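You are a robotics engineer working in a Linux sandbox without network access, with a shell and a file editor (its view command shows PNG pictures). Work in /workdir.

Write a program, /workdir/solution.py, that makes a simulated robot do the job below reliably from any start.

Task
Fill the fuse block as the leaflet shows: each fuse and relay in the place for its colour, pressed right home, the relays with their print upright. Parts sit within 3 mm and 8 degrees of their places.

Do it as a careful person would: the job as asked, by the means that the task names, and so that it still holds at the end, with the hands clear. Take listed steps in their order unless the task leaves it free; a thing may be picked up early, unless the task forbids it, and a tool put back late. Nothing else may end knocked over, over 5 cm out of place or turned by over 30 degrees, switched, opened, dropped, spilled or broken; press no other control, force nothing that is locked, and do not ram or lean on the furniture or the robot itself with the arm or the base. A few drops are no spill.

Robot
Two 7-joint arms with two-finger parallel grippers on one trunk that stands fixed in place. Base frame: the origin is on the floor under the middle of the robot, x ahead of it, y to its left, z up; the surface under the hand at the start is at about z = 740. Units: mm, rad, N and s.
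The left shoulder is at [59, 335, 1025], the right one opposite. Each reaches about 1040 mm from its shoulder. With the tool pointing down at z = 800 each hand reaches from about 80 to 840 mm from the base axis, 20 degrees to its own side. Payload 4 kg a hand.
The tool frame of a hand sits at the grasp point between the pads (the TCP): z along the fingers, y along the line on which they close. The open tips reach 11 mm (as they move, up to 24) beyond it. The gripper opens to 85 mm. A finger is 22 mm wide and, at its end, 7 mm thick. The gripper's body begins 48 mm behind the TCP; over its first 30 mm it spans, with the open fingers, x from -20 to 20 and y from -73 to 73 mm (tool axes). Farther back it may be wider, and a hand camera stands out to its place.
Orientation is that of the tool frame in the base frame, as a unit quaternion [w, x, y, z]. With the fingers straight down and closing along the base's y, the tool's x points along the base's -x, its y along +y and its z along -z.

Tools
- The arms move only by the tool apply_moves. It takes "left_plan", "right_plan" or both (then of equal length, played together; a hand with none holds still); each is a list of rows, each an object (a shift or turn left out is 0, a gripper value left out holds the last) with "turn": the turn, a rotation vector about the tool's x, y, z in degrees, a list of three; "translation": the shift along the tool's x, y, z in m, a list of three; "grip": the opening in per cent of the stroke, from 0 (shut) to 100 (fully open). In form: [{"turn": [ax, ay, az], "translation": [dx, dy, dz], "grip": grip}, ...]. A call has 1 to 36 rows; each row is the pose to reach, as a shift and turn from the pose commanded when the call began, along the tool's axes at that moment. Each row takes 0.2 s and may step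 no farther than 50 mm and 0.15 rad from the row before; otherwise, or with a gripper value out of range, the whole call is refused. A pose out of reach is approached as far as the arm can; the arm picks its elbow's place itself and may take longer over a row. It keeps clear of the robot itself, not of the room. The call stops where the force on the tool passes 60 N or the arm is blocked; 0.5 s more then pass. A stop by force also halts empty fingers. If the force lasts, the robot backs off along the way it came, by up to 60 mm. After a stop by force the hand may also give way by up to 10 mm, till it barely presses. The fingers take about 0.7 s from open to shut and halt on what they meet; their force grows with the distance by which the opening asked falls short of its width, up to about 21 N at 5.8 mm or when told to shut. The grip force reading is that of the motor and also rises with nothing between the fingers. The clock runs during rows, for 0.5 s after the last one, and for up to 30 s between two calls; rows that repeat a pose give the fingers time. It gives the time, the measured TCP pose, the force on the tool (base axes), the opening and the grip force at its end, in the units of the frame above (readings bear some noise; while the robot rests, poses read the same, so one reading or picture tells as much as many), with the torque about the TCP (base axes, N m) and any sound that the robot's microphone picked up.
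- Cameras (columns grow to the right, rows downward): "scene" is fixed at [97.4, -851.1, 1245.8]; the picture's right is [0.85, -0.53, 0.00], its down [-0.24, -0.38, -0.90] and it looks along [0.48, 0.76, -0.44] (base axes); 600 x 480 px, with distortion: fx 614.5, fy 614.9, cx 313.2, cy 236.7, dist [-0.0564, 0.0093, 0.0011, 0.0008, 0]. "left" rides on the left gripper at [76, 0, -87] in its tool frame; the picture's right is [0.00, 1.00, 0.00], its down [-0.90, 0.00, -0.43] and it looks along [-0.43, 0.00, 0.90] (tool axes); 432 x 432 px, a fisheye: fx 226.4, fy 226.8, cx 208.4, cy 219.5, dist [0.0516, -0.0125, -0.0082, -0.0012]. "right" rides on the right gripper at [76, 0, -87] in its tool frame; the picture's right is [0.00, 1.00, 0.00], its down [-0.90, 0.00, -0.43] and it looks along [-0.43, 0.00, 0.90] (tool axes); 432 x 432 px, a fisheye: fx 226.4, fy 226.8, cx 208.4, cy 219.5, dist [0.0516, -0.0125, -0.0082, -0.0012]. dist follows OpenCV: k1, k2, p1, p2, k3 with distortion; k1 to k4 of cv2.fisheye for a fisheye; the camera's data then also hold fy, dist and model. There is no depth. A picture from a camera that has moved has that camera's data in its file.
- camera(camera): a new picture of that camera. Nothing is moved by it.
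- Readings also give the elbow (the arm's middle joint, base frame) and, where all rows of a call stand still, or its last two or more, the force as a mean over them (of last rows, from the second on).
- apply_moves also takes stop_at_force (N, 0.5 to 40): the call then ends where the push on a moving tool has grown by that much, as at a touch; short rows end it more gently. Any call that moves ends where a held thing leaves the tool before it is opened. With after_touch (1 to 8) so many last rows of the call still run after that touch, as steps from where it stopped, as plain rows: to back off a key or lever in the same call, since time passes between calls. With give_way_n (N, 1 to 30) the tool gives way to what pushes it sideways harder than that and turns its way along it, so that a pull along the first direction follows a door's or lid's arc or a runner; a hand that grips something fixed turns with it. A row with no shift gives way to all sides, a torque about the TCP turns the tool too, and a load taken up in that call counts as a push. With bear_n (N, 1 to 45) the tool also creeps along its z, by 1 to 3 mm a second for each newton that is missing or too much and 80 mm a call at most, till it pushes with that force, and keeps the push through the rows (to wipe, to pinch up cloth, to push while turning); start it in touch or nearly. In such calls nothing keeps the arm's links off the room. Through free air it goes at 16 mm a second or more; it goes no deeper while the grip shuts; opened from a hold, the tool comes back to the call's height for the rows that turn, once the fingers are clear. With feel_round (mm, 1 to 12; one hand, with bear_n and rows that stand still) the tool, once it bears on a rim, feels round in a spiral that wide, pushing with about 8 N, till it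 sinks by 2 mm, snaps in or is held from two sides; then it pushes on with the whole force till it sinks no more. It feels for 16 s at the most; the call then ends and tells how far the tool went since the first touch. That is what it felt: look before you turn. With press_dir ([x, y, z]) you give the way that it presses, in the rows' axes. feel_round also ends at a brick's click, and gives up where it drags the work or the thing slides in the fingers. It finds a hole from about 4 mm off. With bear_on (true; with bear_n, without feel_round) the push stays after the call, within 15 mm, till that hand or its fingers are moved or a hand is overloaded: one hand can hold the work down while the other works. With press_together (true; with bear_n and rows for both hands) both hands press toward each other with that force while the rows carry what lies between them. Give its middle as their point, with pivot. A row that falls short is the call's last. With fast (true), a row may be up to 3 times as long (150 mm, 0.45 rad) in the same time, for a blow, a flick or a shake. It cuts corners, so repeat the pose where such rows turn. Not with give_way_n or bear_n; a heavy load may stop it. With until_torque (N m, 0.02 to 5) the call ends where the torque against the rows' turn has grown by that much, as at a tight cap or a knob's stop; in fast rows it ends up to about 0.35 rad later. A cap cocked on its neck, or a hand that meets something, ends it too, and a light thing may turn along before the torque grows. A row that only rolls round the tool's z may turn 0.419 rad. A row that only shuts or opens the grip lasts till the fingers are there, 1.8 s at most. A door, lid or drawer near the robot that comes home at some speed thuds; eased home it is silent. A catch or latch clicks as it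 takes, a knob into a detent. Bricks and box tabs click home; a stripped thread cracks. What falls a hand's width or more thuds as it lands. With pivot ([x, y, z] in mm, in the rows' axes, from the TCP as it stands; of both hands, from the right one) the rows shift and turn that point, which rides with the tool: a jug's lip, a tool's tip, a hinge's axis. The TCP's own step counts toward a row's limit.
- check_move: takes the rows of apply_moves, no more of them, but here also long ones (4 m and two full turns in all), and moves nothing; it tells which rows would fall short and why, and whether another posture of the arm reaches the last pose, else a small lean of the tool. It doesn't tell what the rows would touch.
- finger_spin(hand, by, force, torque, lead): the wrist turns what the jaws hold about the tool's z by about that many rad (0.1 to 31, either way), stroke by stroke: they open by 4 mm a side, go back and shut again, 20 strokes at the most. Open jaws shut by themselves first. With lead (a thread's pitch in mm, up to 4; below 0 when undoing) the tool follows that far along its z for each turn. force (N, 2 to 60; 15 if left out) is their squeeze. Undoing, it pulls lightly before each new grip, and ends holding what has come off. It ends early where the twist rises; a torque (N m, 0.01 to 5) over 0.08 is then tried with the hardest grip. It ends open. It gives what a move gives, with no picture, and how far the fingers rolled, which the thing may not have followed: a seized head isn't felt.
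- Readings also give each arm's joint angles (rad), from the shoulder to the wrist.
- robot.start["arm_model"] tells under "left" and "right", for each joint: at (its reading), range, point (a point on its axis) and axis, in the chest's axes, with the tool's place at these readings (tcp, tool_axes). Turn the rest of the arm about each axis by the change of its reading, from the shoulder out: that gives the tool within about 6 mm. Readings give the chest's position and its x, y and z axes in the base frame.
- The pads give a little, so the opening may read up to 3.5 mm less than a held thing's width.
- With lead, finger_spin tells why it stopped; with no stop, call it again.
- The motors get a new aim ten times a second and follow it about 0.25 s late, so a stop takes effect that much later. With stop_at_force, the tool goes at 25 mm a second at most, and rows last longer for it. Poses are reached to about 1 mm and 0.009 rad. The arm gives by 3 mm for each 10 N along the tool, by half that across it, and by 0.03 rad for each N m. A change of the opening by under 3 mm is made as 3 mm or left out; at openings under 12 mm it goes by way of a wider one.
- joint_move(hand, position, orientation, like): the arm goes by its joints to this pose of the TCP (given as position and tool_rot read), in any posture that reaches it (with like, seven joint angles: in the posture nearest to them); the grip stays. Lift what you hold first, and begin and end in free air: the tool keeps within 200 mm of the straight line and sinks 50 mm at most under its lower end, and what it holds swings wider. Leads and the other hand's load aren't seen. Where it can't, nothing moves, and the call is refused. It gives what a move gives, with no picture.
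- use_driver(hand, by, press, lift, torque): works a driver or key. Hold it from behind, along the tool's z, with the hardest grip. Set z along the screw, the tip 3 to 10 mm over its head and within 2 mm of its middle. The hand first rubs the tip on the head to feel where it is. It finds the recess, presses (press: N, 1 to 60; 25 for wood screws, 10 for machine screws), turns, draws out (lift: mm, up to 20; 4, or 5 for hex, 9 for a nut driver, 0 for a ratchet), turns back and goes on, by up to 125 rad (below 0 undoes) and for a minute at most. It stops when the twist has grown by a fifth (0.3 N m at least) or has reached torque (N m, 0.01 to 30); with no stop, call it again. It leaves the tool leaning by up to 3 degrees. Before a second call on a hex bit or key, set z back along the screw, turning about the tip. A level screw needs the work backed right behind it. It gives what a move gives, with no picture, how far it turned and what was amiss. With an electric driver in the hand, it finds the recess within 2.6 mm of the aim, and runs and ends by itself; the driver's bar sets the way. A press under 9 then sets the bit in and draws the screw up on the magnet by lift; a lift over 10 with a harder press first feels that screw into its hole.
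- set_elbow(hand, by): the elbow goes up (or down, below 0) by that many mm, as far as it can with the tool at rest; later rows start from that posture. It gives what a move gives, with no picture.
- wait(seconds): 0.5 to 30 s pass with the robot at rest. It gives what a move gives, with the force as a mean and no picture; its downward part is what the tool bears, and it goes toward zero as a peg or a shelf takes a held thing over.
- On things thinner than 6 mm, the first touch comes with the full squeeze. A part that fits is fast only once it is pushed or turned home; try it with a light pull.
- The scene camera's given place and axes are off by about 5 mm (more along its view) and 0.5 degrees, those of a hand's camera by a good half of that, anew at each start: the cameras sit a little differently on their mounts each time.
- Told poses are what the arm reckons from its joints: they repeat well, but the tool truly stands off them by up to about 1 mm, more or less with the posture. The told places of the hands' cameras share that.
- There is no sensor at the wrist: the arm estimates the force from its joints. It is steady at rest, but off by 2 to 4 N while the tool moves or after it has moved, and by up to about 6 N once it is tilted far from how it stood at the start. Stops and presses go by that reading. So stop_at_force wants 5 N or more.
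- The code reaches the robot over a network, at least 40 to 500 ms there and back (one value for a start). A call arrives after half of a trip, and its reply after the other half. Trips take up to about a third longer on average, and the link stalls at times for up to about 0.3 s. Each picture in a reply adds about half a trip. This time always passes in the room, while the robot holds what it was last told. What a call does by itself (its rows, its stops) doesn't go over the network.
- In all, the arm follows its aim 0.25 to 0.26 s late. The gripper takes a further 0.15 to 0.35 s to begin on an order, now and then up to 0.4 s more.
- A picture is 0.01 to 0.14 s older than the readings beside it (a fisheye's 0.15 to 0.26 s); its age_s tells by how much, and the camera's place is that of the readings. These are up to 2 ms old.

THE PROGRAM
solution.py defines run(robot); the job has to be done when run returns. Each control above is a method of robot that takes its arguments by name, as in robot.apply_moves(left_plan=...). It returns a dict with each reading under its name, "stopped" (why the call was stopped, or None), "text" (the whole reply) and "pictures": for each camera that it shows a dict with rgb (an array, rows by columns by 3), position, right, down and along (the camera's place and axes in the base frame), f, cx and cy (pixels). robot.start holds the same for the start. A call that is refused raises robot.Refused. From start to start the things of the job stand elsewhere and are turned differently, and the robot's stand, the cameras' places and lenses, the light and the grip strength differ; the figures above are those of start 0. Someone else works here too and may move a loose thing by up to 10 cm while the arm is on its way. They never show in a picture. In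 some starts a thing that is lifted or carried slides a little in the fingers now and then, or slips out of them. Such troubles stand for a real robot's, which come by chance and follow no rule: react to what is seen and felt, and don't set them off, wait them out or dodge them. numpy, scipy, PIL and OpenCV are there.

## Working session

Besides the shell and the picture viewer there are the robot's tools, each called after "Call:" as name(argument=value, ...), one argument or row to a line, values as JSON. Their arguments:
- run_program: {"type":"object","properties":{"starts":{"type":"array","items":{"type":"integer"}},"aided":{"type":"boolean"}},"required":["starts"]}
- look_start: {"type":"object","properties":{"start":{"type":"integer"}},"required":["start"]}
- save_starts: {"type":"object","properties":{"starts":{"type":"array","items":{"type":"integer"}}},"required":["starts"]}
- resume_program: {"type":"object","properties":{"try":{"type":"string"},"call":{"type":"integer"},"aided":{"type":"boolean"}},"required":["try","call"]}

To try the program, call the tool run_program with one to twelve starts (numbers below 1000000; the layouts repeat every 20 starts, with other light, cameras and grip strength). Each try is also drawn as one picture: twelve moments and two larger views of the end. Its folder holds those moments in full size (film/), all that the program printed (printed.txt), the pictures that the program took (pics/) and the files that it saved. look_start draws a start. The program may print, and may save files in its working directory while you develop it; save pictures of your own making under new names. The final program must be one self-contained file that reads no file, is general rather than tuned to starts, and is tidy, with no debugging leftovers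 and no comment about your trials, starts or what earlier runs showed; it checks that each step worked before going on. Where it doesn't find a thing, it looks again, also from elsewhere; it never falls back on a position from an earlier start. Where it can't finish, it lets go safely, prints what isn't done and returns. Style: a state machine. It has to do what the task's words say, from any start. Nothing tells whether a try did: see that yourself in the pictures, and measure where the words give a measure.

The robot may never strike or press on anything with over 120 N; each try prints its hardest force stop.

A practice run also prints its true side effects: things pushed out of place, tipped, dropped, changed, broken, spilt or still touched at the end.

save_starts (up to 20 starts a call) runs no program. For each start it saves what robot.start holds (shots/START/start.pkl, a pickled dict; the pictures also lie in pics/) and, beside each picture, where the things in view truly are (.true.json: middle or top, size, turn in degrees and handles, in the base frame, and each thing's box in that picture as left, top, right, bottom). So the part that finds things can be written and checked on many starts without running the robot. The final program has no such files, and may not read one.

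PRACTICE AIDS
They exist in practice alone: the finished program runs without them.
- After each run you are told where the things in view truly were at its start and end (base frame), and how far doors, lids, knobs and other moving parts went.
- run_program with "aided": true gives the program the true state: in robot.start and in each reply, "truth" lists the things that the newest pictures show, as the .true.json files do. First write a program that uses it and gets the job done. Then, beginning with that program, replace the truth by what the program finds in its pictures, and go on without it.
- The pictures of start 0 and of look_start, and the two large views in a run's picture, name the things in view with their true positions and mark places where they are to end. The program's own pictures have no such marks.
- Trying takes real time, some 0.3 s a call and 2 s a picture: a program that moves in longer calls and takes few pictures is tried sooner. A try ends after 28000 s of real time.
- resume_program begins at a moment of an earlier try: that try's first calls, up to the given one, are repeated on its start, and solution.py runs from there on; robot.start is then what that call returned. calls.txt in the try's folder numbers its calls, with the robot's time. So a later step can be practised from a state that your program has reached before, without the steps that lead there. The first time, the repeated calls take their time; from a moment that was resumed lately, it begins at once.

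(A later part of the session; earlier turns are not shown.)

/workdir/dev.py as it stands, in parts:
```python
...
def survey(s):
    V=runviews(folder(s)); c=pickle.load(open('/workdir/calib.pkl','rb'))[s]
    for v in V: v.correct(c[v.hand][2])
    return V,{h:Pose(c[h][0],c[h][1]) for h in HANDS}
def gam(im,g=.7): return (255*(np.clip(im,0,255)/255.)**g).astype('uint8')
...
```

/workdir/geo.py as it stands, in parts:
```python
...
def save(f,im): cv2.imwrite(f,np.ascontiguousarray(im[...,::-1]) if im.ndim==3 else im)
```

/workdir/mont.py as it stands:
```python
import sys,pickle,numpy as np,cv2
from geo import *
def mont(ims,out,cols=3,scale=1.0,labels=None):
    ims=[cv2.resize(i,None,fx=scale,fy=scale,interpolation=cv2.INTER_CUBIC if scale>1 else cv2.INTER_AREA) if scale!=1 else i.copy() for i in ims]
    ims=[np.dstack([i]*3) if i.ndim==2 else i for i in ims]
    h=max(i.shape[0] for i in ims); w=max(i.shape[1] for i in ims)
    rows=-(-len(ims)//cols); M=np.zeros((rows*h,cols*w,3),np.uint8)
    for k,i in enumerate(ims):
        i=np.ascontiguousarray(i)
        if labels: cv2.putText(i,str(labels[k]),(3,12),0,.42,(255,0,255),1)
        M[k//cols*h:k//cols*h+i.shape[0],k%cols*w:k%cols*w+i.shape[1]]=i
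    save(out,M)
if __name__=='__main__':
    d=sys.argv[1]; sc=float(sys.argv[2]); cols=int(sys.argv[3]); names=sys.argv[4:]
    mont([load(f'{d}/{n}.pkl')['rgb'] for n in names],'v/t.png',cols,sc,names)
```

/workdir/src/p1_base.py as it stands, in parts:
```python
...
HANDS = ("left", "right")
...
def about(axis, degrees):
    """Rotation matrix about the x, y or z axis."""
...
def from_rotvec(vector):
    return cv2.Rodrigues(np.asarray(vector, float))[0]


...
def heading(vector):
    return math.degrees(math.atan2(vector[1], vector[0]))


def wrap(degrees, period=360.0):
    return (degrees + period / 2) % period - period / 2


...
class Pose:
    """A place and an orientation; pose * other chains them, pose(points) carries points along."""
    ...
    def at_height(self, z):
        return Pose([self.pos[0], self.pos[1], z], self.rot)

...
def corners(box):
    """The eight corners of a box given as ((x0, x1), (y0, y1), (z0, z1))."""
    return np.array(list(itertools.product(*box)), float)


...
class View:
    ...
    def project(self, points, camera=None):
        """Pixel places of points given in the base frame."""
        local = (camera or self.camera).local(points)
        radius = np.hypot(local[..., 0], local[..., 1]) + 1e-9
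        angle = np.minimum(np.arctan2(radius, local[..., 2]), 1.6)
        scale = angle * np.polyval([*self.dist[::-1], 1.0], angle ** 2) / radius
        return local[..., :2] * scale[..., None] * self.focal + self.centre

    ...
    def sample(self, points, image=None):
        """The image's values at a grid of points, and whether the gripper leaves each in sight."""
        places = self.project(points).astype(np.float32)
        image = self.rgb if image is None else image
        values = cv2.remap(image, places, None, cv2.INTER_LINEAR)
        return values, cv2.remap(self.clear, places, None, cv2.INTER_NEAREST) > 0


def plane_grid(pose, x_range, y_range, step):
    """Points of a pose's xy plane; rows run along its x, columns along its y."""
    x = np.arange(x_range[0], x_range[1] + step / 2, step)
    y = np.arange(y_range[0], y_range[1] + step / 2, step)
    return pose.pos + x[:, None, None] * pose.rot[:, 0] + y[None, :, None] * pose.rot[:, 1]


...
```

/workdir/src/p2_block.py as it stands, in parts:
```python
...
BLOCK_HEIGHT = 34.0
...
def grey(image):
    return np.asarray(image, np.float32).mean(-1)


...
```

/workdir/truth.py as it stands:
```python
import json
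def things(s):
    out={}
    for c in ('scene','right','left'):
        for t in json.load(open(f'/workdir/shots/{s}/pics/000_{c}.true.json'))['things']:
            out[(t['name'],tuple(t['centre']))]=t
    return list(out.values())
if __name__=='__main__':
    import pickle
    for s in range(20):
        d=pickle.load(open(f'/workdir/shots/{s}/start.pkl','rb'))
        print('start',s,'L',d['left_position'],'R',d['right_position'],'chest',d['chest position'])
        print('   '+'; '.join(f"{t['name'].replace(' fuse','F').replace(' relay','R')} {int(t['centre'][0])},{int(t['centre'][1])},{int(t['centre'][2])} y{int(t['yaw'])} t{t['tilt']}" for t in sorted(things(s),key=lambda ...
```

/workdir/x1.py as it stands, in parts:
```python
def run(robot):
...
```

View /workdir/v/t.png

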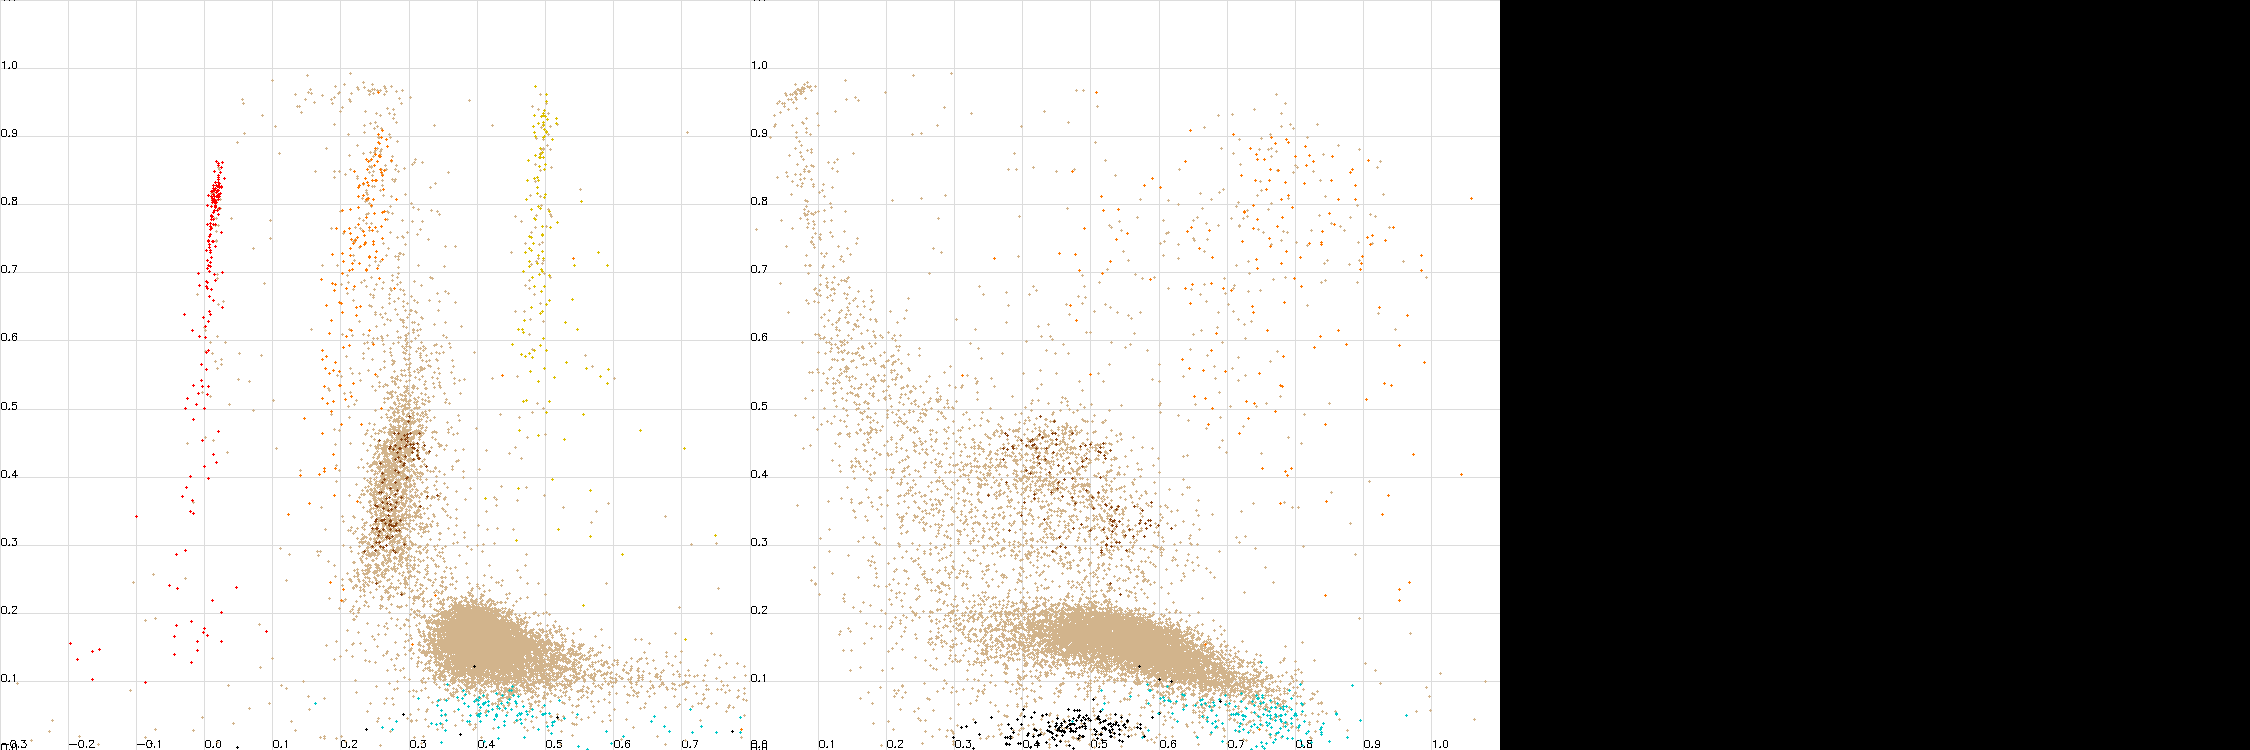

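```bash
cd /workdir; cat > t6.py <<'E'
from dev import *
V,B=survey(17)
th=[t for v in V for t in (v.truth or []) if 'leaflet' in t['name']][0]; print(th)
c=np.array(th['centre'],float); best=[]
def frame(dx,slope):
    foot=Pose([c[0],c[1],740],about('z',th['yaw']+90))*Pose([dx,0,0],about('y',-slope))
    return foot
# search plane by photoconsistency
for dx in range(-104,-80,2):
  for slope in (52,53,54,55,56,57,58,60):
    P=plane_grid(frame(dx,slope),(10,280),(-200,200),2.)
    S=[v.sample(P) for v in V[3:6]]+[V[i].sample(P) for i in (0,1,2)]
    G=[]
    for im,seen in S:
        g=np.log(grey(im)+20); G.append((g-cv2.GaussianBlur(g,(0,0),4))*seen)
    best.append(((np.sum(G,0)**2).sum()/np.sum(np.square(G)),dx,slope))
best.sort(reverse=True); print(best[:5])
P=plane_grid(frame(*best[0][1:]),(-15,345),(-225,225),1/3)
acc=0;w=0
for v in V[3:6]:
    im,seen=v.sample(P); k=seen/np.linalg.norm(P-v.camera.pos,axis=-1)**6; acc=acc+im*k[...,None]; w=w+k
im=gam(acc/(w[...,None]+1e-30))[::-1,::-1].copy()
for a in range(0,345,20): cv2.putText(im,str(a),(0,int((345-a)*3)),0,.4,(255,0,0)); cv2.line(im,(0,(345-a)*3),(40,(345-a)*3),(255,0,0))
for a in range(-220,225,20): cv2.putText(im,str(a),((225-a)*3,1070),0,.4,(255,0,0)); cv2.line(im,((225-a)*3,1040),((225-a)*3,1080),(255,0,0))
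save('v/t.png',im)
E
python3 t6.py
```

```text
{'name': 'fuse leaflet', 'centre': [724.0, -68.0, 873.0], 'size': [420.0, 193.0, 265.0], 'yaw': -88.0, 'tilt': 0, 'foot_top_z': [740.0, 1005.0]}
[(np.float32(3.0844843), -98, 60), (np.float32(3.038179), -100, 60), (np.float32(2.943046), -102, 58), (np.float32(2.882083), -100, 58), (np.float32(2.865702), -104, 57)]
```

View /workdir/v/t.png

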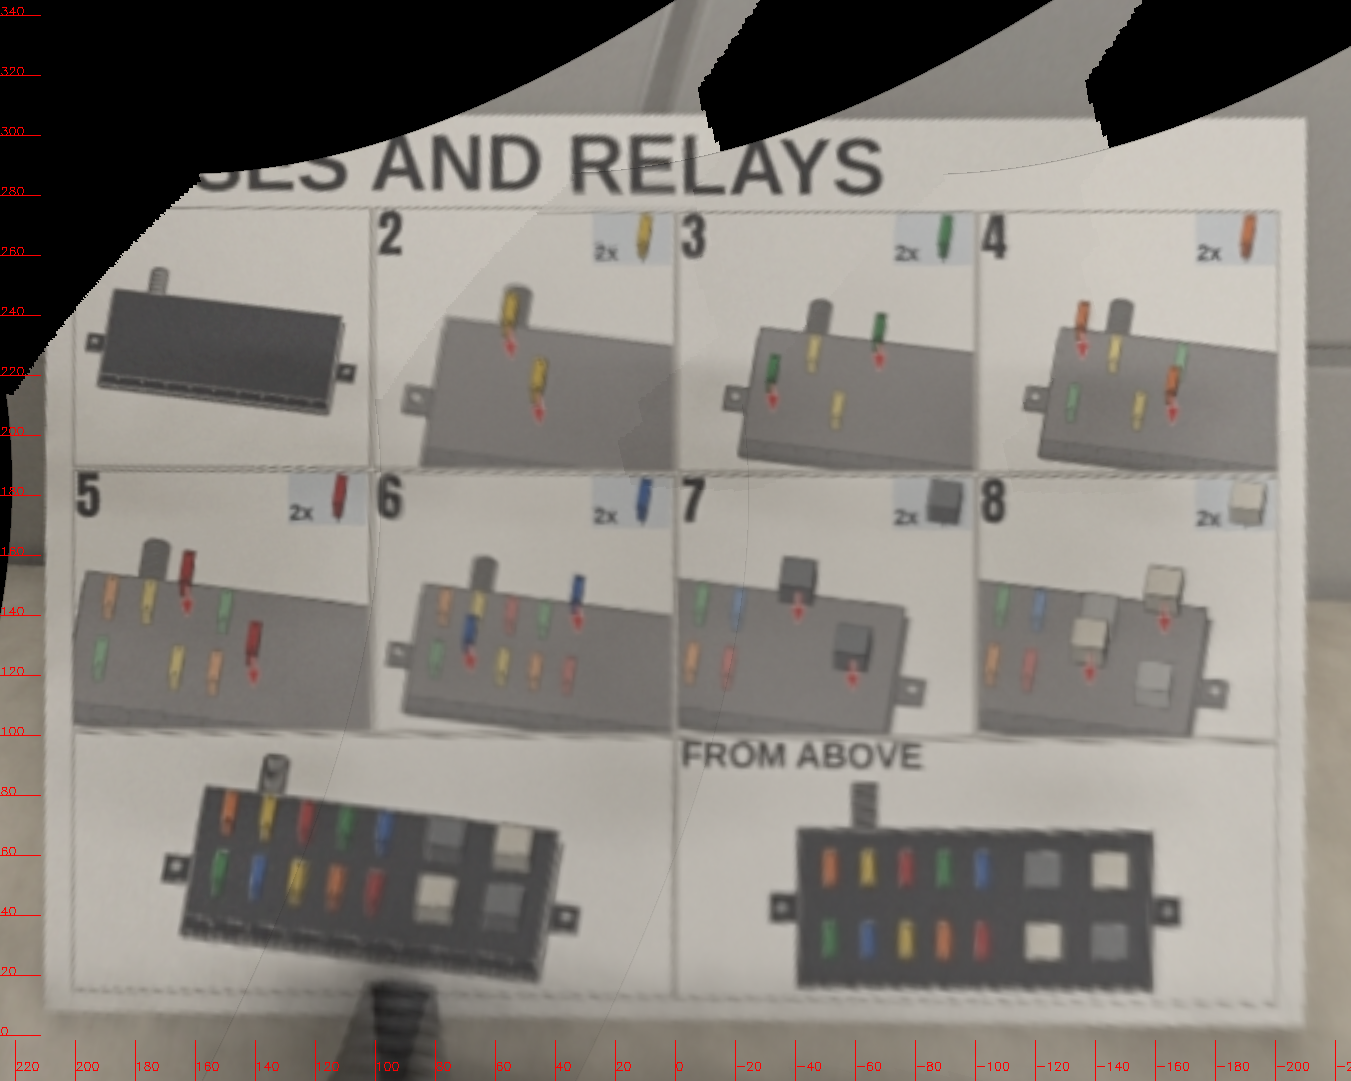

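```bash
cd /workdir; cat > t6.py <<'E'
from dev import *
V,B=survey(17)
T={t['name']+str(t['centre']):t for v in V for t in (v.truth or [])}
for t in T.values():
    if 'stand' in t['name'] or 'grey' in t['name'] or 'red' in t['name']: print(t)
def rect(v,pose,xr,yr,k=4):
    P=plane_grid(pose,xr,yr,1/k); im,seen=v.sample(P); im=gam(im,.55)
    for a in range(xr[0]//10*10+10,xr[1],10): cv2.putText(im,str(a),(0,(a-xr[0])*k+3),0,.3,(255,0,255)); cv2.line(im,(20,(a-xr[0])*k),(40,(a-xr[0])*k),(255,0,255))
    for a in range(yr[0]//10*10+10,yr[1],10): cv2.putText(im,str(a),((a-yr[0])*k-8,8),0,.3,(255,0,255)); cv2.line(im,((a-yr[0])*k,10),((a-yr[0])*k,30),(255,0,255))
    return im
b=B['left']; r=B['right']
ims=[rect(V[25],b.at_height(744),(-85,30),(60,180)),rect(V[28],b.at_height(744),(-85,30),(60,180)),rect(V[26],b.at_height(755),(10,125),(60,180)),
 rect(V[12],r.at_height(744),(-45,70),(-190,-70)),rect(V[28],Pose([440,230,761]),(-55,60),(-105,15)),rect(V[15],Pose([420,-369,761],about('z',-33)),(-55,60),(-35,85))]
mont(ims,'v/t.png',3)
E
python3 t6.py
```

```text
{'name': 'red fuse', 'centre': [545.0, 103.0, 747.0], 'size': [9.0, 29.0, 34.0], 'yaw': 45.0, 'tilt': 80, 'foot_top_z': [737.0, 757.0]}
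{'name': 'red fuse', 'centre': [604.0, 294.0, 765.0], 'size': [9.0, 29.0, 34.0], 'yaw': 85.0, 'tilt': 0, 'foot_top_z': [748.0, 783.0]}
{'name': 'grey relay', 'centre': [412.0, -474.0, 754.0], 'size': [28.0, 28.0, 37.0], 'yaw': 121.0, 'tilt': 90, 'foot_top_z': [740.0, 768.0]}
{'name': 'grey relay', 'centre': [551.0, -317.0, 754.0], 'size': [28.0, 28.0, 37.0], 'yaw': -139.0, 'tilt': 90, 'foot_top_z': [740.0, 768.0]}
{'name': 'relay stand', 'centre': [420.0, -369.0, 750.0], 'size': [124.0, 52.0, 21.0], 'yaw': -123.0, 'tilt': 0, 'foot_top_z': [740.0, 761.0]}
{'name': 'relay stand', 'centre': [544.0, -397.0, 750.0], 'size': [124.0, 52.0, 21.0], 'yaw': -92.0, 'tilt': 0, 'foot_top_z': [740.0, 761.0]}
{'name': 'fuse stand', 'centre': [600.0, 259.0, 750.0], 'size': [184.0, 52.0, 21.0], 'yaw': -95.0, 'tilt': 0, 'foot_top_z': [740.0, 761.0]}
{'name': 'fuse stand', 'centre': [440.0, 230.0, 750.0], 'size': [184.0, 52.0, 21.0], 'yaw': -90.0, 'tilt': 0, 'foot_top_z': [740.0, 761.0]}
```

View /workdir/v/t.png

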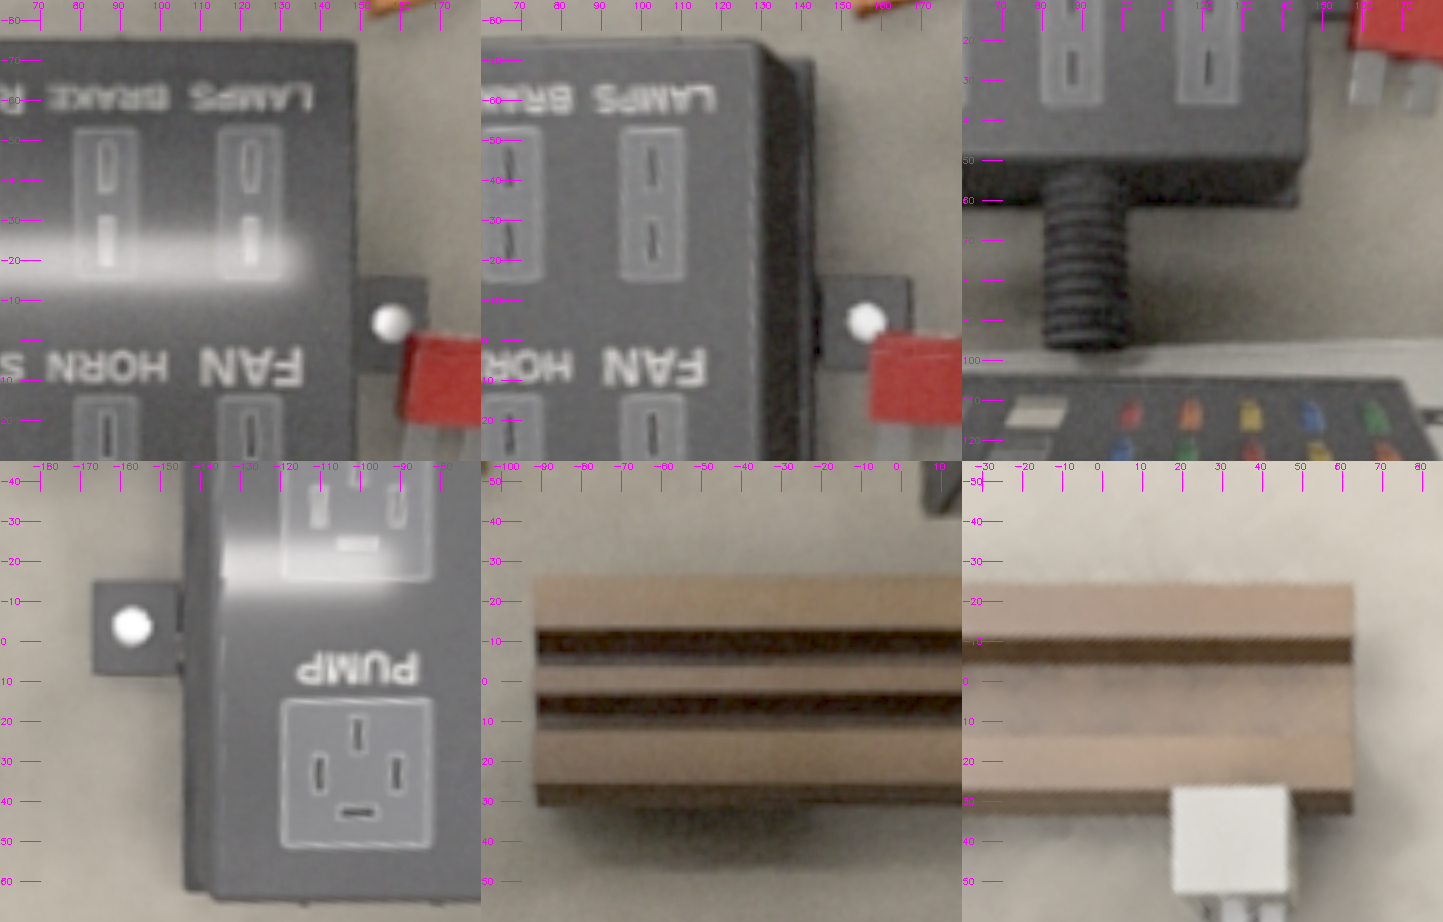

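```bash
cd /workdir
cat > src/p3_vision.py <<'E'


# ------------------------------------------------------------------ colours and edges

FUSE_HUES = {"yellow": 50.0, "green": 135.0, "orange": 22.0, "red": 0.0, "blue": 220.0}
RELAY_COLOURS = ("grey", "white")
TABLE_COLOUR = np.float32([1.06, 1.0, 0.88])


def kind_of(colour):
    return "relay" if colour in RELAY_COLOURS else "fuse"


def ramp(values, start, end):
    """0 at start, 1 at end and beyond."""
    return np.clip((values - start) / (end - start), 0, 1)


def blurred(image, sigma):
    return cv2.GaussianBlur(image, (0, 0), sigma)


def tint_of(colours):
    """Red and blue against green, as logarithms."""
    logs = np.log(np.asarray(colours, np.float32) + 2)
    return logs[..., ::2] - logs[..., 1:2]


def table_tint(views, block):
    """The tint that the bare table has in these views, all of one camera."""
    points = plane_grid(block * Pose([0, 0, -BLOCK_HEIGHT]), (-210, -90), (-400, 400), 5.0)
    return np.median(np.vstack([tint_of(values[seen]) for values, seen in (view.sample(points) for view in views)]), 0)


class Sight:
    """What a view shows: how like each colour every pixel is, and which way its edges run."""

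    def __init__(self, view, tint):
        self.view = view
        image = view.rgb.astype(np.float32)
        self.balanced = self._balance(blurred(image, 0.6), tint)
        self.likeness = {name: values * view.clear for name, values in self._likeness().items()}
        sharp = self._edges(image) * view.clear[..., None]
        self.edges = (blurred(sharp, 0.7), 2 * blurred(sharp, 1.8))

    def _balance(self, image, tint):
        """The picture in the light that falls on the table nearby."""
        table = (np.linalg.norm(tint_of(image) - tint, axis=-1) < 0.07) & (self.view.clear > 0)
        usual = np.exp([tint[0], 0, tint[1]]) * (np.median(image[table, 1]) if table.sum() > 500 else 130.0)
        weight = (table & (image[..., 1] > 0.5 * usual[1])).astype(np.float32)[..., None]
        small = blurred(cv2.resize(np.dstack([image * weight, weight]), None, fx=0.25, fy=0.25,
                                   interpolation=cv2.INTER_AREA), 5)
        light = (small[..., :3] + 0.02 * usual) / (small[..., 3:] + 0.02)
        return image / cv2.resize(light.astype(np.float32), image.shape[1::-1]) * TABLE_COLOUR

    def _likeness(self):
        hue, saturation, value = cv2.split(cv2.cvtColor(self.balanced, cv2.COLOR_RGB2HSV))
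        lit = ramp(value, 0.12, 0.25)

        def near(wanted, spread):
            return ramp(np.abs(wrap(hue - wanted)), 1.6 * spread, spread)

        like = {name: near(FUSE_HUES[name], spread) * ramp(saturation, least, least + 0.15) * lit
                for name, spread, least in (("yellow", 8, 0.33), ("green", 25, 0.2), ("red", 8, 0.25), ("blue", 20, 0.2))}
        like["orange"] = near(FUSE_HUES["orange"], 8) * ramp(saturation + 0.3 * value, 0.8, 0.95) * ramp(value, 0.3, 0.5)
        like["wood"] = near(27, 9) * ramp(saturation, 0.2, 0.3) * (1 - like["orange"])
        like["metal"] = ramp(saturation, 0.14, 0.08)
        like["grey"] = ramp(saturation, 0.13, 0.07) * ramp(value, 0.25, 0.45) * ramp(value, 1.25, 1.05)
        like["white"] = ramp(saturation, 0.17, 0.11) * ramp(value, 1.05, 1.2)
        like["dark"] = ramp(value, 0.7, 0.45)
        return like

    @staticmethod
    def _edges(image):
        """Edge strength against its surroundings, as a vector at twice the gradient's angle."""
        bright = image.mean(-1, keepdims=True)
        channels = blurred(2.5 * image - 1.5 * bright, 0.6) / (blurred(bright, 3)[..., None] + 15)
        dx, dy = (cv2.Scharr(channels, cv2.CV_32F, *order) / 32 for order in ((1, 0), (0, 1)))
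        energy = (dx * dx + dy * dy).mean(-1)
        doubled = np.dstack([(dx * dx - dy * dy).mean(-1), 2 * (dx * dy).mean(-1)])
        return doubled / np.sqrt((energy + 1e-8) * (blurred(energy, 2.5) + 0.015 ** 2))[..., None]

    def pick(self, image, pixels):
        return cv2.remap(image, pixels.astype(np.float32), None, cv2.INTER_LINEAR)

    def shows(self, point, slant=1.0):
        """Whether the point is in plain sight, at no more than this slant from below the camera."""
        way = point - self.view.camera.pos
        return math.hypot(*way[:2]) < -slant * way[2] and bool(self.view.sample(point[None, None])[1][0, 0])


# ------------------------------------------------------------------ models

class Model:
    """A thing made of boxes. The first is its body, which has its colour and hides what lies behind it."""

    def __init__(self, boxes, spacing=3.0, pins=()):
        self.boxes = [np.array(box, float) for box in (*boxes, *pins)]
        self.body = self.boxes[0]
        samples = []
        for box in self.boxes:
            for axis in np.flatnonzero(box[:, 1] > box[:, 0]):
                count = math.ceil(np.ptp(box[axis]) / spacing)
                marks = [sorted(set(ends)) for ends in box]
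                marks[axis] = np.linspace(*box[axis], 2 * count + 1)[1::2]
                samples += [(*point, *np.eye(3)[axis] * np.ptp(box[axis]) / count) for point in itertools.product(*marks)]
        samples = np.unique(np.round(samples, 2), axis=0).astype(np.float32)
        self.points, self.along = samples[:, :3], samples[:, 3:]
        self.lengths = np.linalg.norm(self.along, axis=1)
        self.inside = corners([low + (high - low) * np.array([0.12, 0.5, 0.88]) for low, high in self.body])
        self.metal = np.array([np.mean(pin, 1) + (0, 0, shift) for pin in pins for shift in (-1, 3)]).reshape(-1, 3)

    def hidden(self, points, eyes, box=None):
        """For each eye and point (in the model's frame), whether the box stands between them."""
        box = (self.body if box is None else box) + (0.3, -0.3)
        if (box[:, 1] <= box[:, 0]).any():
            return np.zeros((len(eyes), len(points)), bool)
        way = eyes[:, None].astype(np.float32) - points + 1e-6
        low, high = ((box[:, end] - points).astype(np.float32) / way for end in (0, 1))
        return np.minimum(low, high).max(-1).clip(0) < np.maximum(low, high).min(-1)

    def evidence(self, colour, sights, places, rots, coarse=False):
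        """For many poses at once: the length of edge found, the length in sight, and how well the colours fit."""
        count, edge_count = len(places), len(self.points)
        own = np.vstack([self.points, self.points + self.along / 4, self.inside, self.metal])
        world = places[:, None] + own @ rots.transpose(0, 2, 1)
        found, shown, paint, metal = np.zeros((4, count))
        for sight in sights:
            camera = sight.view.camera.pos
            pixels = sight.view.project(world).astype(np.float32)
            starts, ends, inside, pins = np.split(pixels, np.cumsum([edge_count, edge_count, len(self.inside)]), 1)
            eyes = np.einsum("nji,nj->ni", rots, camera - places)
            du, dv = (ends - starts).transpose(2, 0, 1)
            squared = du * du + dv * dv + 1e-6
            edges = sight.pick(sight.edges[coarse], starts)
            weight = np.sqrt(squared) * ~self.hidden(self.points, eyes) * sight.pick(sight.view.clear, starts)
            weight *= 4 * np.linalg.norm(eyes, axis=1, keepdims=True) / sight.view.focal[0]
            found += (weight * (edges[..., 0] * (dv * dv - du * du) - edges[..., 1] * 2 * du * dv) / squared).sum(1)
            shown += weight.sum(1)
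            paint += sight.pick(sight.likeness[colour], inside).mean(1)
            if len(self.metal):
                metal += ((sight.pick(sight.likeness["metal"], pins) - 0.4) * ~self.hidden(self.metal, eyes)).mean(1)
        return np.array([found, shown, paint, metal]) / len(sights)

    def score(self, colour, sights, places, rots, coarse=False):
        found, shown, paint, metal = self.evidence(colour, sights, places, rots, coarse)
        return (found - 0.25 * shown) / (2 * np.ptp(self.body, 1).sum()) + paint + 0.15 * metal


def plates(middles, z_range):
    """Flat pins, each given as its middle's x and y and its sizes along them."""
    return [((x - size_x / 2, x + size_x / 2), (y - size_y / 2, y + size_y / 2), z_range)
            for x, y, size_x, size_y in middles]


# A part's frame lies in the middle of its body, with z toward the pins. In its socket x points to the far row.
PARTS = {"fuse": Model([((-14.5, 14.5), (-4, 4), (-10.8, 10.8))],
                       pins=plates([(-8.1, 0, 8, 0), (8.1, 0, 8, 0)], (10.8, 23.3))),
         "relay": Model([((-14, 14), (-14, 14), (-12.6, 12.6))],
                        pins=plates([(0, -8.4, 6.3, 0), (0, 8.4, 6.3, 0), (-8.4, 0, 6.3, 0), (8.4, 0, 0, 6.3)], (12.6, 24.4)))}
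STANDS = [Model([((-length, length), (-26, 26), (0, 21))]
                + [((-length, length), (y, y), (21, 21)) for y in rails], spacing=6.0)
          for length, rails in ((92, (-13, -3.3, 3.3, 13)), (62, (-12.5, 12.5)))]


def climb(score, pose, steps, rounds=14):
    """The best pose near this one and its score, by trying ever finer shifts and turns.

    Each of the steps is a shift (mm) and a turn (degrees) in the base frame, about the pose's own place.
    """
    random = np.random.default_rng(0)
    steps = np.asarray(steps, float)
    tries, size, best = 12 * len(steps), 1.0, -math.inf
    for _ in range(rounds):
        amounts = random.normal(size=(tries, len(steps))) * (random.random((tries, len(steps))) < 0.6)
        amounts[0] = 0
        moves = size * amounts @ steps
        places = pose.pos + moves[:, :3]
        rots = Rotation.from_rotvec(moves[:, 3:], degrees=True).as_matrix() @ pose.rot
        scores = score(places, rots)
        top = int(np.argmax(scores))
        pose, best = Pose(places[top], rots[top]), scores[top]
        size *= 0.6 if top == 0 else 0.9
    return pose, float(best)


SLIDING = np.diag([1.5, 1.5, 0, 0, 0, 4.0])[[0, 1, 5]]
FREE = np.diag([1.0, 1.0, 1.5, 5.0, 5.0, 3.0])


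def nearest_sights(sights, point, count=6):
    """The sights that show this point best."""
    showing = [sight for sight in sights if sight.shows(point, 1.1)]
    return sorted(showing, key=lambda sight: np.linalg.norm(sight.view.camera.pos - point))[:count]


def likeness_from_above(sights, points, colours):
    """Mean likeness to each colour on a level grid, over the sights that look steeply onto it."""
    total = np.zeros((*points.shape[:2], len(colours)), np.float32)
    weights = np.full(points.shape[:2], 0.3, np.float32)
    for sight in sights:
        camera = sight.view.camera.pos
        radius = camera[2] - points[0, 0, 2]
        weight = ramp(np.hypot(*(points - camera)[..., :2].transpose(2, 0, 1)), 1.1 * radius, 0.7 * radius)
        if not weight.any():
            continue
        window = ndimage.find_objects((weight > 0).astype(int))[0]
        pixels = sight.view.project(points[window])
        weight = weight[window] * sight.pick(sight.view.clear, pixels)
        weights[window] += weight
        total[window] += weight[..., None] * np.dstack([sight.pick(sight.likeness[name], pixels) for name in colours])
    return total / weights[..., None]


def find_stands(sights, area):
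    """Model and pose of each wooden stand in an area, a level grid on the table at a 2 mm step."""
    wood = likeness_from_above(sights, area + (0, 0, 14), ["wood"])[..., 0] - 0.35
    guesses = []
    for model, yaw in itertools.product(STANDS, range(0, 180, 6)):
        local = np.abs(Pose(rot=about("z", yaw)).local(plane_grid(Pose(), (-112, 112), (-112, 112), 2.0)))
        outside = (local[..., :2] - model.body[:2, 1]).max(-1)
        kernel = np.select([outside < 0, outside < 12], [1 / (outside < 0).sum(), -0.4 / (outside < 0).sum()])
        fit = cv2.filter2D(wood, -1, kernel.astype(np.float32), borderType=cv2.BORDER_REPLICATE)
        for cell in np.argwhere((fit > 0.25) & (fit == cv2.dilate(fit, np.ones((25, 25))))):
            guesses.append((fit[tuple(cell)] * model.body[0, 1] ** 0.3, model, Pose(area[tuple(cell)], about("z", yaw))))
    stands = []
    for _, model, pose in sorted(guesses, key=lambda guess: -guess[0]):
        if any(box_distance(other.local(pose(model.inside * (0.6, 0, 1))), taken.body).min() < 5 for taken, other in stands):
            continue
        seeing = nearest_sights(sights, pose.pos, 8)
        for coarse in (True, False) if seeing else ():
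            pose, _ = climb(lambda places, rots: model.score("wood", seeing, places, rots, coarse), pose,
                            SLIDING * (1, 1, 1, 1, 1, 0.3) * (1.5 if coarse else 0.5), 8)
        stands.append((model, pose))
    return stands


def box_distance(points, box):
    """Distance of points from a box, below zero inside it."""
    box = np.asarray(box, float)
    beyond = np.abs(points - box.mean(1)) - np.ptp(box, 1) / 2
    return np.linalg.norm(beyond.clip(0), axis=-1) + beyond.max(-1).clip(None, 0)


# ------------------------------------------------------------------ loose parts

PINS_DOWN = np.diag([1.0, -1.0, -1.0])
PINS_AHEAD = np.array([[0.0, 0, 1], [1, 0, 0], [0, 1, 0]])
# The ways in which a part can rest: its orientation, the turn after which it looks the same, and its least height.
ATTITUDES = {"fuse": [(about("y", 3) @ PINS_AHEAD, 360, 4.3), (PINS_DOWN, 180, 23.3),
                      (PINS_AHEAD @ about("z", 90), 360, 14.5)],
             "relay": [(PINS_AHEAD, 360, 14.0), (PINS_DOWN, 90, 24.4), (np.eye(3), 90, 12.6)]}


class Part:
    """A loose fuse or relay, as last seen."""

    def __init__(self, colour, pose, score=0.0):
        self.colour, self.kind, self.pose, self.score = colour, kind_of(colour), pose, score
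        self.model = PARTS[self.kind]

    @property
    def pins(self):
        return self.pose.rot[:, 2]


def fit_part(colour, sights, place, table, spread=6.0):
    """The part of this colour that lies about here, in whatever attitude."""
    kind = kind_of(colour)
    model, guesses = PARTS[kind], []
    shifts = np.linspace(-spread, spread, 2 * round(spread / 3) + 1)
    for attitude, period, least in ATTITUDES[kind]:
        heights = {max(table + least, place[2] + rise) for rise in (-7, 0, 7)}
        poses = [(place[0] + x, place[1] + y, z, yaw)
                 for x, y, z, yaw in itertools.product(shifts, shifts, heights, range(0, period, 15))]
        places, yaws = np.array(poses)[:, :3], np.array(poses)[:, 3]
        rots = Rotation.from_euler("z", yaws[:, None], degrees=True).as_matrix() @ attitude
        scores = model.score(colour, sights[:4], places, rots, coarse=True)
        for sector in range(0, period, 90):
            top = np.argmax(np.where((yaws >= sector) & (yaws < sector + 90), scores, -math.inf))
            guesses.append((scores[top], Pose(places[top], rots[top]), table + least))
    guesses = sorted(guesses, key=lambda guess: -guess[0])[:5]
    return max((refine_part(Part(colour, pose), sights, lowest) for _, pose, lowest in guesses),
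               key=lambda part: part.score)


def refine_part(part, sights, lowest):
    """The same part, fitted closely. It may lean or lie raised where the pictures clearly say so."""
    resting = part.pose.rot[2]

    def score(places, rots, coarse=False):
        lean = np.degrees(np.arccos((rots[:, 2] @ resting).clip(-1, 1)))
        return (part.model.score(part.colour, sights, places, rots, coarse) - 0.002 * lean
                - 0.05 * (lowest - places[:, 2]).clip(0) - 0.01 * (places[:, 2] - lowest).clip(0, 3))

    pose, _ = climb(lambda places, rots: score(places, rots, True), part.pose, FREE * 1.3, 5)
    return Part(part.colour, *climb(score, pose, FREE * 0.7, 10))


def colour_spots(sights, area, wanted_area, colours):
    """Places in space over an area (a level grid on the table, at a 2 mm step) that look like each colour."""
    heights = np.arange(4, 62, 7)
    volume = np.array([blurred(likeness_from_above(sights, area + (0, 0, z), colours), 3.5).reshape(*area.shape[:2], -1)
                       for z in heights]) * wanted_area[..., None]
    spots = []
    for index, colour in enumerate(colours):
        like, layer = volume[..., index].max(0), volume[..., index].argmax(0)
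        cells = np.argwhere((like > 0.22) & (like == cv2.dilate(like, np.ones((15, 15)))))
        for row, column in sorted(cells, key=lambda cell: -like[tuple(cell)])[:5]:
            spots.append((colour, area[row, column] + (0, 0, heights[layer[row, column]]), like[row, column]))
    return spots
E
cat > t7.py <<'E'
from dev import *
def sights_of(s):
    V,B=survey(s); S=[]
    tint={h:table_tint([v for v in V if v.hand==h],B[h]) for h in HANDS}
    return [Sight(v,tint[v.hand]) for v in V],B
def area_of(B):
    b=B['left']; A=plane_grid(Pose([*b.pos[:2],740]),(-236,220),(-480,600),2.0); L=b.local(A)
    return A,~((L[...,0]>95)&(np.abs(L[...,1])<190))&~((np.abs(L[...,0]+4)<64)&(np.abs(L[...,1])<142))
def truepart(t):
    c=np.array(t['centre'],float); R=about('z',t['yaw'])@about('y',-t['tilt']); pins=-R[:,2]
    return c-pins*(6.2 if 'fuse' in t['name'] else 5.9),pins
if __name__=='__main__':
  for s in map(int,sys.argv[1:]):
    t0=time.time(); S,B=sights_of(s); S=S[6:20]+S[22:]; A,W=area_of(B); t1=time.time()
    st=find_stands(S,A); t2=time.time()
    sp=colour_spots(S,A,W,[*FUSE_HUES,*RELAY_COLOURS]); t3=time.time()
    T=[t for t in things(s) if t['name'].split()[1] in('fuse','relay')]
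    print('==',s,'times',round(t1-t0,1),round(t2-t1,1),round(t3-t2,1),[(m.body[0,1],p.pos[:2].round(1).tolist(),round(heading(p.rot[:,0]),1)) for m,p in st])
    for c,p,l in sp:
        tt=[t for t in T if t['name'].startswith(c)]; d=[np.linalg.norm(truepart(t)[0][:2]-p[:2]) for t in tt]; t=tt[np.argmin(d)]
        print(f'  {c:6s} like {l:.2f}', 'FALSE '+str(p) if min(d)>12 else p-truepart(t)[0], t['tilt'])
E
python3 t7.py 0 9
```

```text
== 0 times 5.5 3.3 4.8 [(np.float64(62.0), [569.9, -413.6], 94.7), (np.float64(62.0), [440.6, -405.3], 90.1), (np.float64(92.0), [538.5, 180.5], 90.0), (np.float64(92.0), [438.5, 180.9], 90.0)]
  yellow like 0.86 [-1.2   1.97 -0.32] 87
  yellow like 0.69 [-0.27  0.52  0.8 ] 0
  green  like 0.67 [ 3.78 -4.19  3.68] 87
  green  like 0.42 [ 1.73 -1.48  0.8 ] 0
  green  like 0.30 FALSE [291.73 476.52 800.  ] 0
  green  like 0.28 FALSE [291.73 178.52 786.  ] 0
  green  like 0.22 FALSE [291.73 276.52 800.  ] 0
  orange like 0.81 FALSE [465.73  50.52 751.  ] 104
  orange like 0.67 [-0.27  0.52  0.8 ] 0
  red    like 0.83 [-0.29 -1.08 -0.32] 87
  red    like 0.79 [-0.6   0.46 -0.32] 87
  blue   like 0.80 [-2.13 -0.23 -0.32] 87
  blue   like 0.77 [-2.99  1.77 -0.32] 87
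  grey   like 0.81 FALSE [ 525.73 -261.48  751.  ] 90
  grey   like 0.76 [-2.95 -6.73  4.  ] 90
  grey   like 0.74 [ 1.95 -1.71 11.  ] 90
  grey   like 0.71 FALSE [519.73  26.52 744.  ] 90
  grey   like 0.64 FALSE [553.73  22.52 744.  ] 90
  white  like 0.83 [-1.7  -0.75 11.  ] 90
  white  like 0.79 [-1.28 -7.61 11.  ] 90
  white  like 0.62 FALSE [ 635.73 -329.48  751.  ] 90
  white  like 0.42 FALSE [ 621.73 -161.48  779.  ] 90
  white  like 0.36 FALSE [ 687.73 -363.48  800.  ] 90
== 9 times 5.5 4.4 4.5 [(np.float64(62.0), [501.2, -131.8], 109.3), (np.float64(92.0), [538.9, 337.0], 91.6), (np.float64(92.0), [624.6, 320.5], 96.0), (np.float64(62.0), [667.6, -262.1], 102.0)]
  yellow like 0.54 [-3.32  1.31 -0.32] 87
  yellow like 0.52 [-1.41  0.75 -0.32] 87
  yellow like 0.32 FALSE [460.62 220.64 800.  ] 87
  green  like 0.78 [-0.19  0.12 -0.32] 87
  green  like 0.57 FALSE [392.62 610.64 772.  ] 87
  green  like 0.35 [3.62 0.64 0.8 ] 0
  orange like 0.54 [ 1.62 -0.36  0.8 ] 0
  orange like 0.53 [-0.38  0.64  0.8 ] 0
  red    like 0.71 [-2.67 -0.31 -0.32] 87
  red    like 0.66 [-2.38 -0.17 -0.32] 87
  blue   like 0.79 [-1.67  0.69 -0.32] 87
  blue   like 0.78 [-0.56  2.32 -0.32] 87
  blue   like 0.31 FALSE [456.62 348.64 800.  ] 87
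  blue   like 0.28 FALSE [458.62 416.64 800.  ] 87
  grey   like 0.83 [ 2.11  0.99 11.  ] 90
  grey   like 0.79 FALSE [ 628.62 -117.36  744.  ] 90
  grey   like 0.78 FALSE [624.62 180.64 744.  ] 90
  grey   like 0.77 [7.32 5.17 8.  ] 90
  grey   like 0.61 FALSE [392.62 336.64 800.  ] 90
  white  like 0.83 [ 0.62  0.64 12.1 ] 0
  white  like 0.80 [-0.49  0.69 11.  ] 90
  white  like 0.30 FALSE [ 740.62 -163.36  751.  ] 0
  white  like 0.24 FALSE [610.62 464.64 800.  ] 90
```

```bash
cd /workdir; python3 - <<'E'
s=open('src/p3_vision.py').read()
s=s.replace("""        heights = {max(table + least, place[2] + rise) for rise in (-7, 0, 7)}
""","""        heights = table + least + np.arange(0, 50, 4.5)
        heights = heights[(heights > place[2] - 8 - model.body[1, 1]) & (heights < place[2] + 9)][:4]
        if not len(heights):
            continue
""")
open('src/p3_vision.py','w').write(s)
s=open('t7.py').read()
s=s[:s.index("def truepart")]+'''def trueparts(t):
    c=np.array(t['centre'],float); out=[]
    for flip in ([0] if t['tilt']<80 or t['tilt']==87 else [0,180]):
        pins=-(about('z',t['yaw']+flip)@about('y',-t['tilt']))[:,2]
        out.append((c-pins*(6.2 if 'fuse' in t['name'] else 5.9),pins))
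    return out
def draw(im,view,model,pose,col,k=1,off=(0,0)):
    eye=pose.local(view.camera.pos)[None]; vis=~model.hidden(model.points,eye)[0]
    for p in view.project(pose(model.points[vis])): cv2.circle(im,tuple(np.round(((p-off+.5)*k-.5)).astype(int)),1,col,-1)
def crop(sight,part,r=32,k=4,extra=()):
    v=sight.view; c=np.round(v.project(part.pose.pos)).astype(int)
    im=cv2.resize(gam(cv2.getRectSubPix(v.rgb,(2*r+1,2*r+1),tuple(map(float,c)))),None,fx=k,fy=k,interpolation=cv2.INTER_CUBIC)
    for p in (part,*extra): draw(im,v,p.model,p.pose,(255,0,255),k,c-r)
    return im
if __name__=='__main__':
  for s in map(int,sys.argv[1:]):
    t0=time.time(); S,B=sights_of(s); S=S[6:20]+S[22:]; A,W=area_of(B); t1=time.time()
    st=find_stands(S,A); t2=time.time()
    sp=colour_spots(S,A,W,[*FUSE_HUES,*RELAY_COLOURS]); t3=time.time()
    T=[t for t in things(s) if t['name'].split()[1] in('fuse','relay')]
    ims=[];lab=[];hit=set();false=[];res=[]
    for c,p,l in sp:
        ns=nearest_sights(S,p)
        if not ns: continue
        part=fit_part(c,ns,p,740); ev=part.model.evidence(c,ns,part.pose.pos[None],part.pose.rot[None])[:,0]
        d,i,pos,pins=min(((np.linalg.norm(q-part.pose.pos),i,q,pins) for i,t in enumerate(T) if t['name'].startswith(c) for q,pins in trueparts(t)),key=lambda x:x[0])
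        ang=np.degrees(np.arccos(np.clip(pins@part.pins,-1,1))); res.append((part,d<15))
        txt=f'{c} l{l:.2f} s{part.score:.2f} e{ev[0]/ev[1]:.2f} p{ev[2]:.2f} n{len(ns)}'
        if d>15: false.append(txt)
        else:
            hit.add(i)
            if d>3 or ang>7 or part.score<1.2: print('   ',txt,part.pose.pos-pos,round(ang),T[i]['centre'],T[i]['tilt']); ims.append(crop(ns[0],part)); lab.append(txt)
    print('==',s,'times',round(t1-t0,1),round(t2-t1,1),round(t3-t2,1),round(time.time()-t3,1),'stands',[int(m.body[0,1]) for m,p in st],'missed',[(t['name'],t['centre']) for i,t in enumerate(T) if i not in hit],'worst true',round(min(p.score for p,ok in res if ok),2),'best false',max(false,key=lambda t:float(t.split()[2][1:]),default=''),flush=True)
    pickle.dump(([(p.colour,p.pose.pos,p.pose.rot,p.score,ok) for p,ok in res],[(STANDS.index(m),p.pos,p.rot) for m,p in st]),open(f'v/parts{s}.pkl','wb'))
    if ims: mont(ims,f'v/bad{s}.png',6,1,lab)
'''
open('t7.py','w').write(s)
E
export OMP_NUM_THREADS=1 OPENBLAS_NUM_THREADS=1; (python3 t7.py 0 2 4 6 8 > v/a.txt 2>&1 &  python3 t7.py 9 14 16 17 18 > v/b.txt 2>&1; wait); cat v/a.txt v/b.txt
```

```text
    green l0.67 s1.74 e0.74 p0.76 n6 [ 4.33 -4.22 -0.64] 76 [550.0, 46.0, 747.0] 87
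    green l0.42 s1.15 e0.61 p0.69 n6 [-1.24  0.63  0.28] 1 [440.0, 252.0, 765.0] 0
    white l0.79 s1.35 e0.59 p0.66 n6 [-1.69 -8.38 -0.68] 86 [618.0, -419.0, 754.0] 90
== 0 times 6.6 3.6 4.4 54.5 stands [62, 62, 92, 92] missed [] worst true 1.15 best false green l0.22 s0.90 e0.60 p0.38 n1
    green l0.45 s1.09 e0.62 p0.60 n6 [ 0.51 -1.6   0.88] 2 [550.0, 205.0, 765.0] 0
    grey l0.78 s1.26 e0.51 p0.73 n6 [-1.34  2.37 -0.01] 15 [483.0, -191.0, 754.0] 90
== 2 times 6.6 4.1 5.8 69.7 stands [92, 62, 62, 92] missed [] worst true 1.09 best false green l0.44 s0.84 e0.48 p0.57 n1
    red l0.84 s2.25 e0.85 p0.99 n6 [ 0.72  6.81 -1.51] 76 [551.0, 50.0, 747.0] 87
== 4 times 6.0 4.5 5.4 67.9 stands [92, 62, 62, 92] missed [] worst true 1.3 best false grey l0.68 s0.92 e0.39 p0.78 n1
    red l0.83 s2.16 e0.83 p0.97 n6 [ 3.62 -2.57 -0.86] 49 [477.0, 153.0, 748.0] 96
== 6 times 6.4 4.0 6.5 67.1 stands [92, 92, 62, 62] missed [] worst true 1.4 best false grey l0.63 s0.88 e0.39 p0.64 n2
    green l0.40 s1.01 e0.55 p0.65 n6 [-0.3  -0.63  0.93] 3 [590.0, 144.0, 765.0] 0
== 8 times 6.3 4.9 6.6 61.3 stands [92, 62, 92, 62] missed [] worst true 1.01 best false green l0.40 s0.98 e0.37 p0.85 n1
    grey l0.77 s1.29 e0.60 p0.68 n6 [-6.14  5.1  -0.9 ] 91 [653.0, -145.0, 757.0] 90
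== 9 times 6.7 3.8 4.6 49.7 stands [62, 92, 92, 62] missed [] worst true 1.2 best false green l0.57 s1.13 e0.50 p0.81 n1
    green l0.83 s2.17 e0.81 p0.98 n6 [ 5.29 -6.06 -1.28] 89 [490.0, 261.0, 747.0] 90
    green l0.44 s1.13 e0.60 p0.69 n6 [-0.8   0.88  0.3 ] 1 [390.0, 452.0, 765.0] 0
== 14 times 7.4 4.2 6.0 76.0 stands [62, 62, 92, 92] missed [] worst true 1.13 best false green l0.56 s1.15 e0.49 p0.83 n1
    green l0.36 s1.12 e0.61 p0.65 n6 [-0.74  0.59  0.72] 0 [609.0, 193.0, 765.0] 0
== 16 times 6.9 5.3 5.3 67.8 stands [62, 92, 92, 62] missed [] worst true 1.12 best false green l0.40 s0.84 e0.47 p0.57 n1
    green l0.36 s1.01 e0.61 p0.54 n6 [-0.64 -0.69  0.22] 1 [597.0, 223.0, 765.0] 0
    red l0.82 s2.06 e0.77 p0.98 n6 [-2.4   4.5  -0.42] 50 [545.0, 103.0, 747.0] 80
== 17 times 7.7 3.9 5.5 68.1 stands [92, 62, 62, 92] missed [] worst true 1.01 best false grey l0.67 s1.02 e0.57 p0.75 n2
    green l0.38 s1.02 e0.65 p0.53 n5 [1.19 0.24 0.25] 1 [539.0, 181.0, 765.0] 0
== 18 times 6.7 3.5 5.3 68.6 stands [92, 62, 62, 92] missed [] worst true 1.02 best false grey l0.65 s0.76 e0.15 p0.86 n6
```

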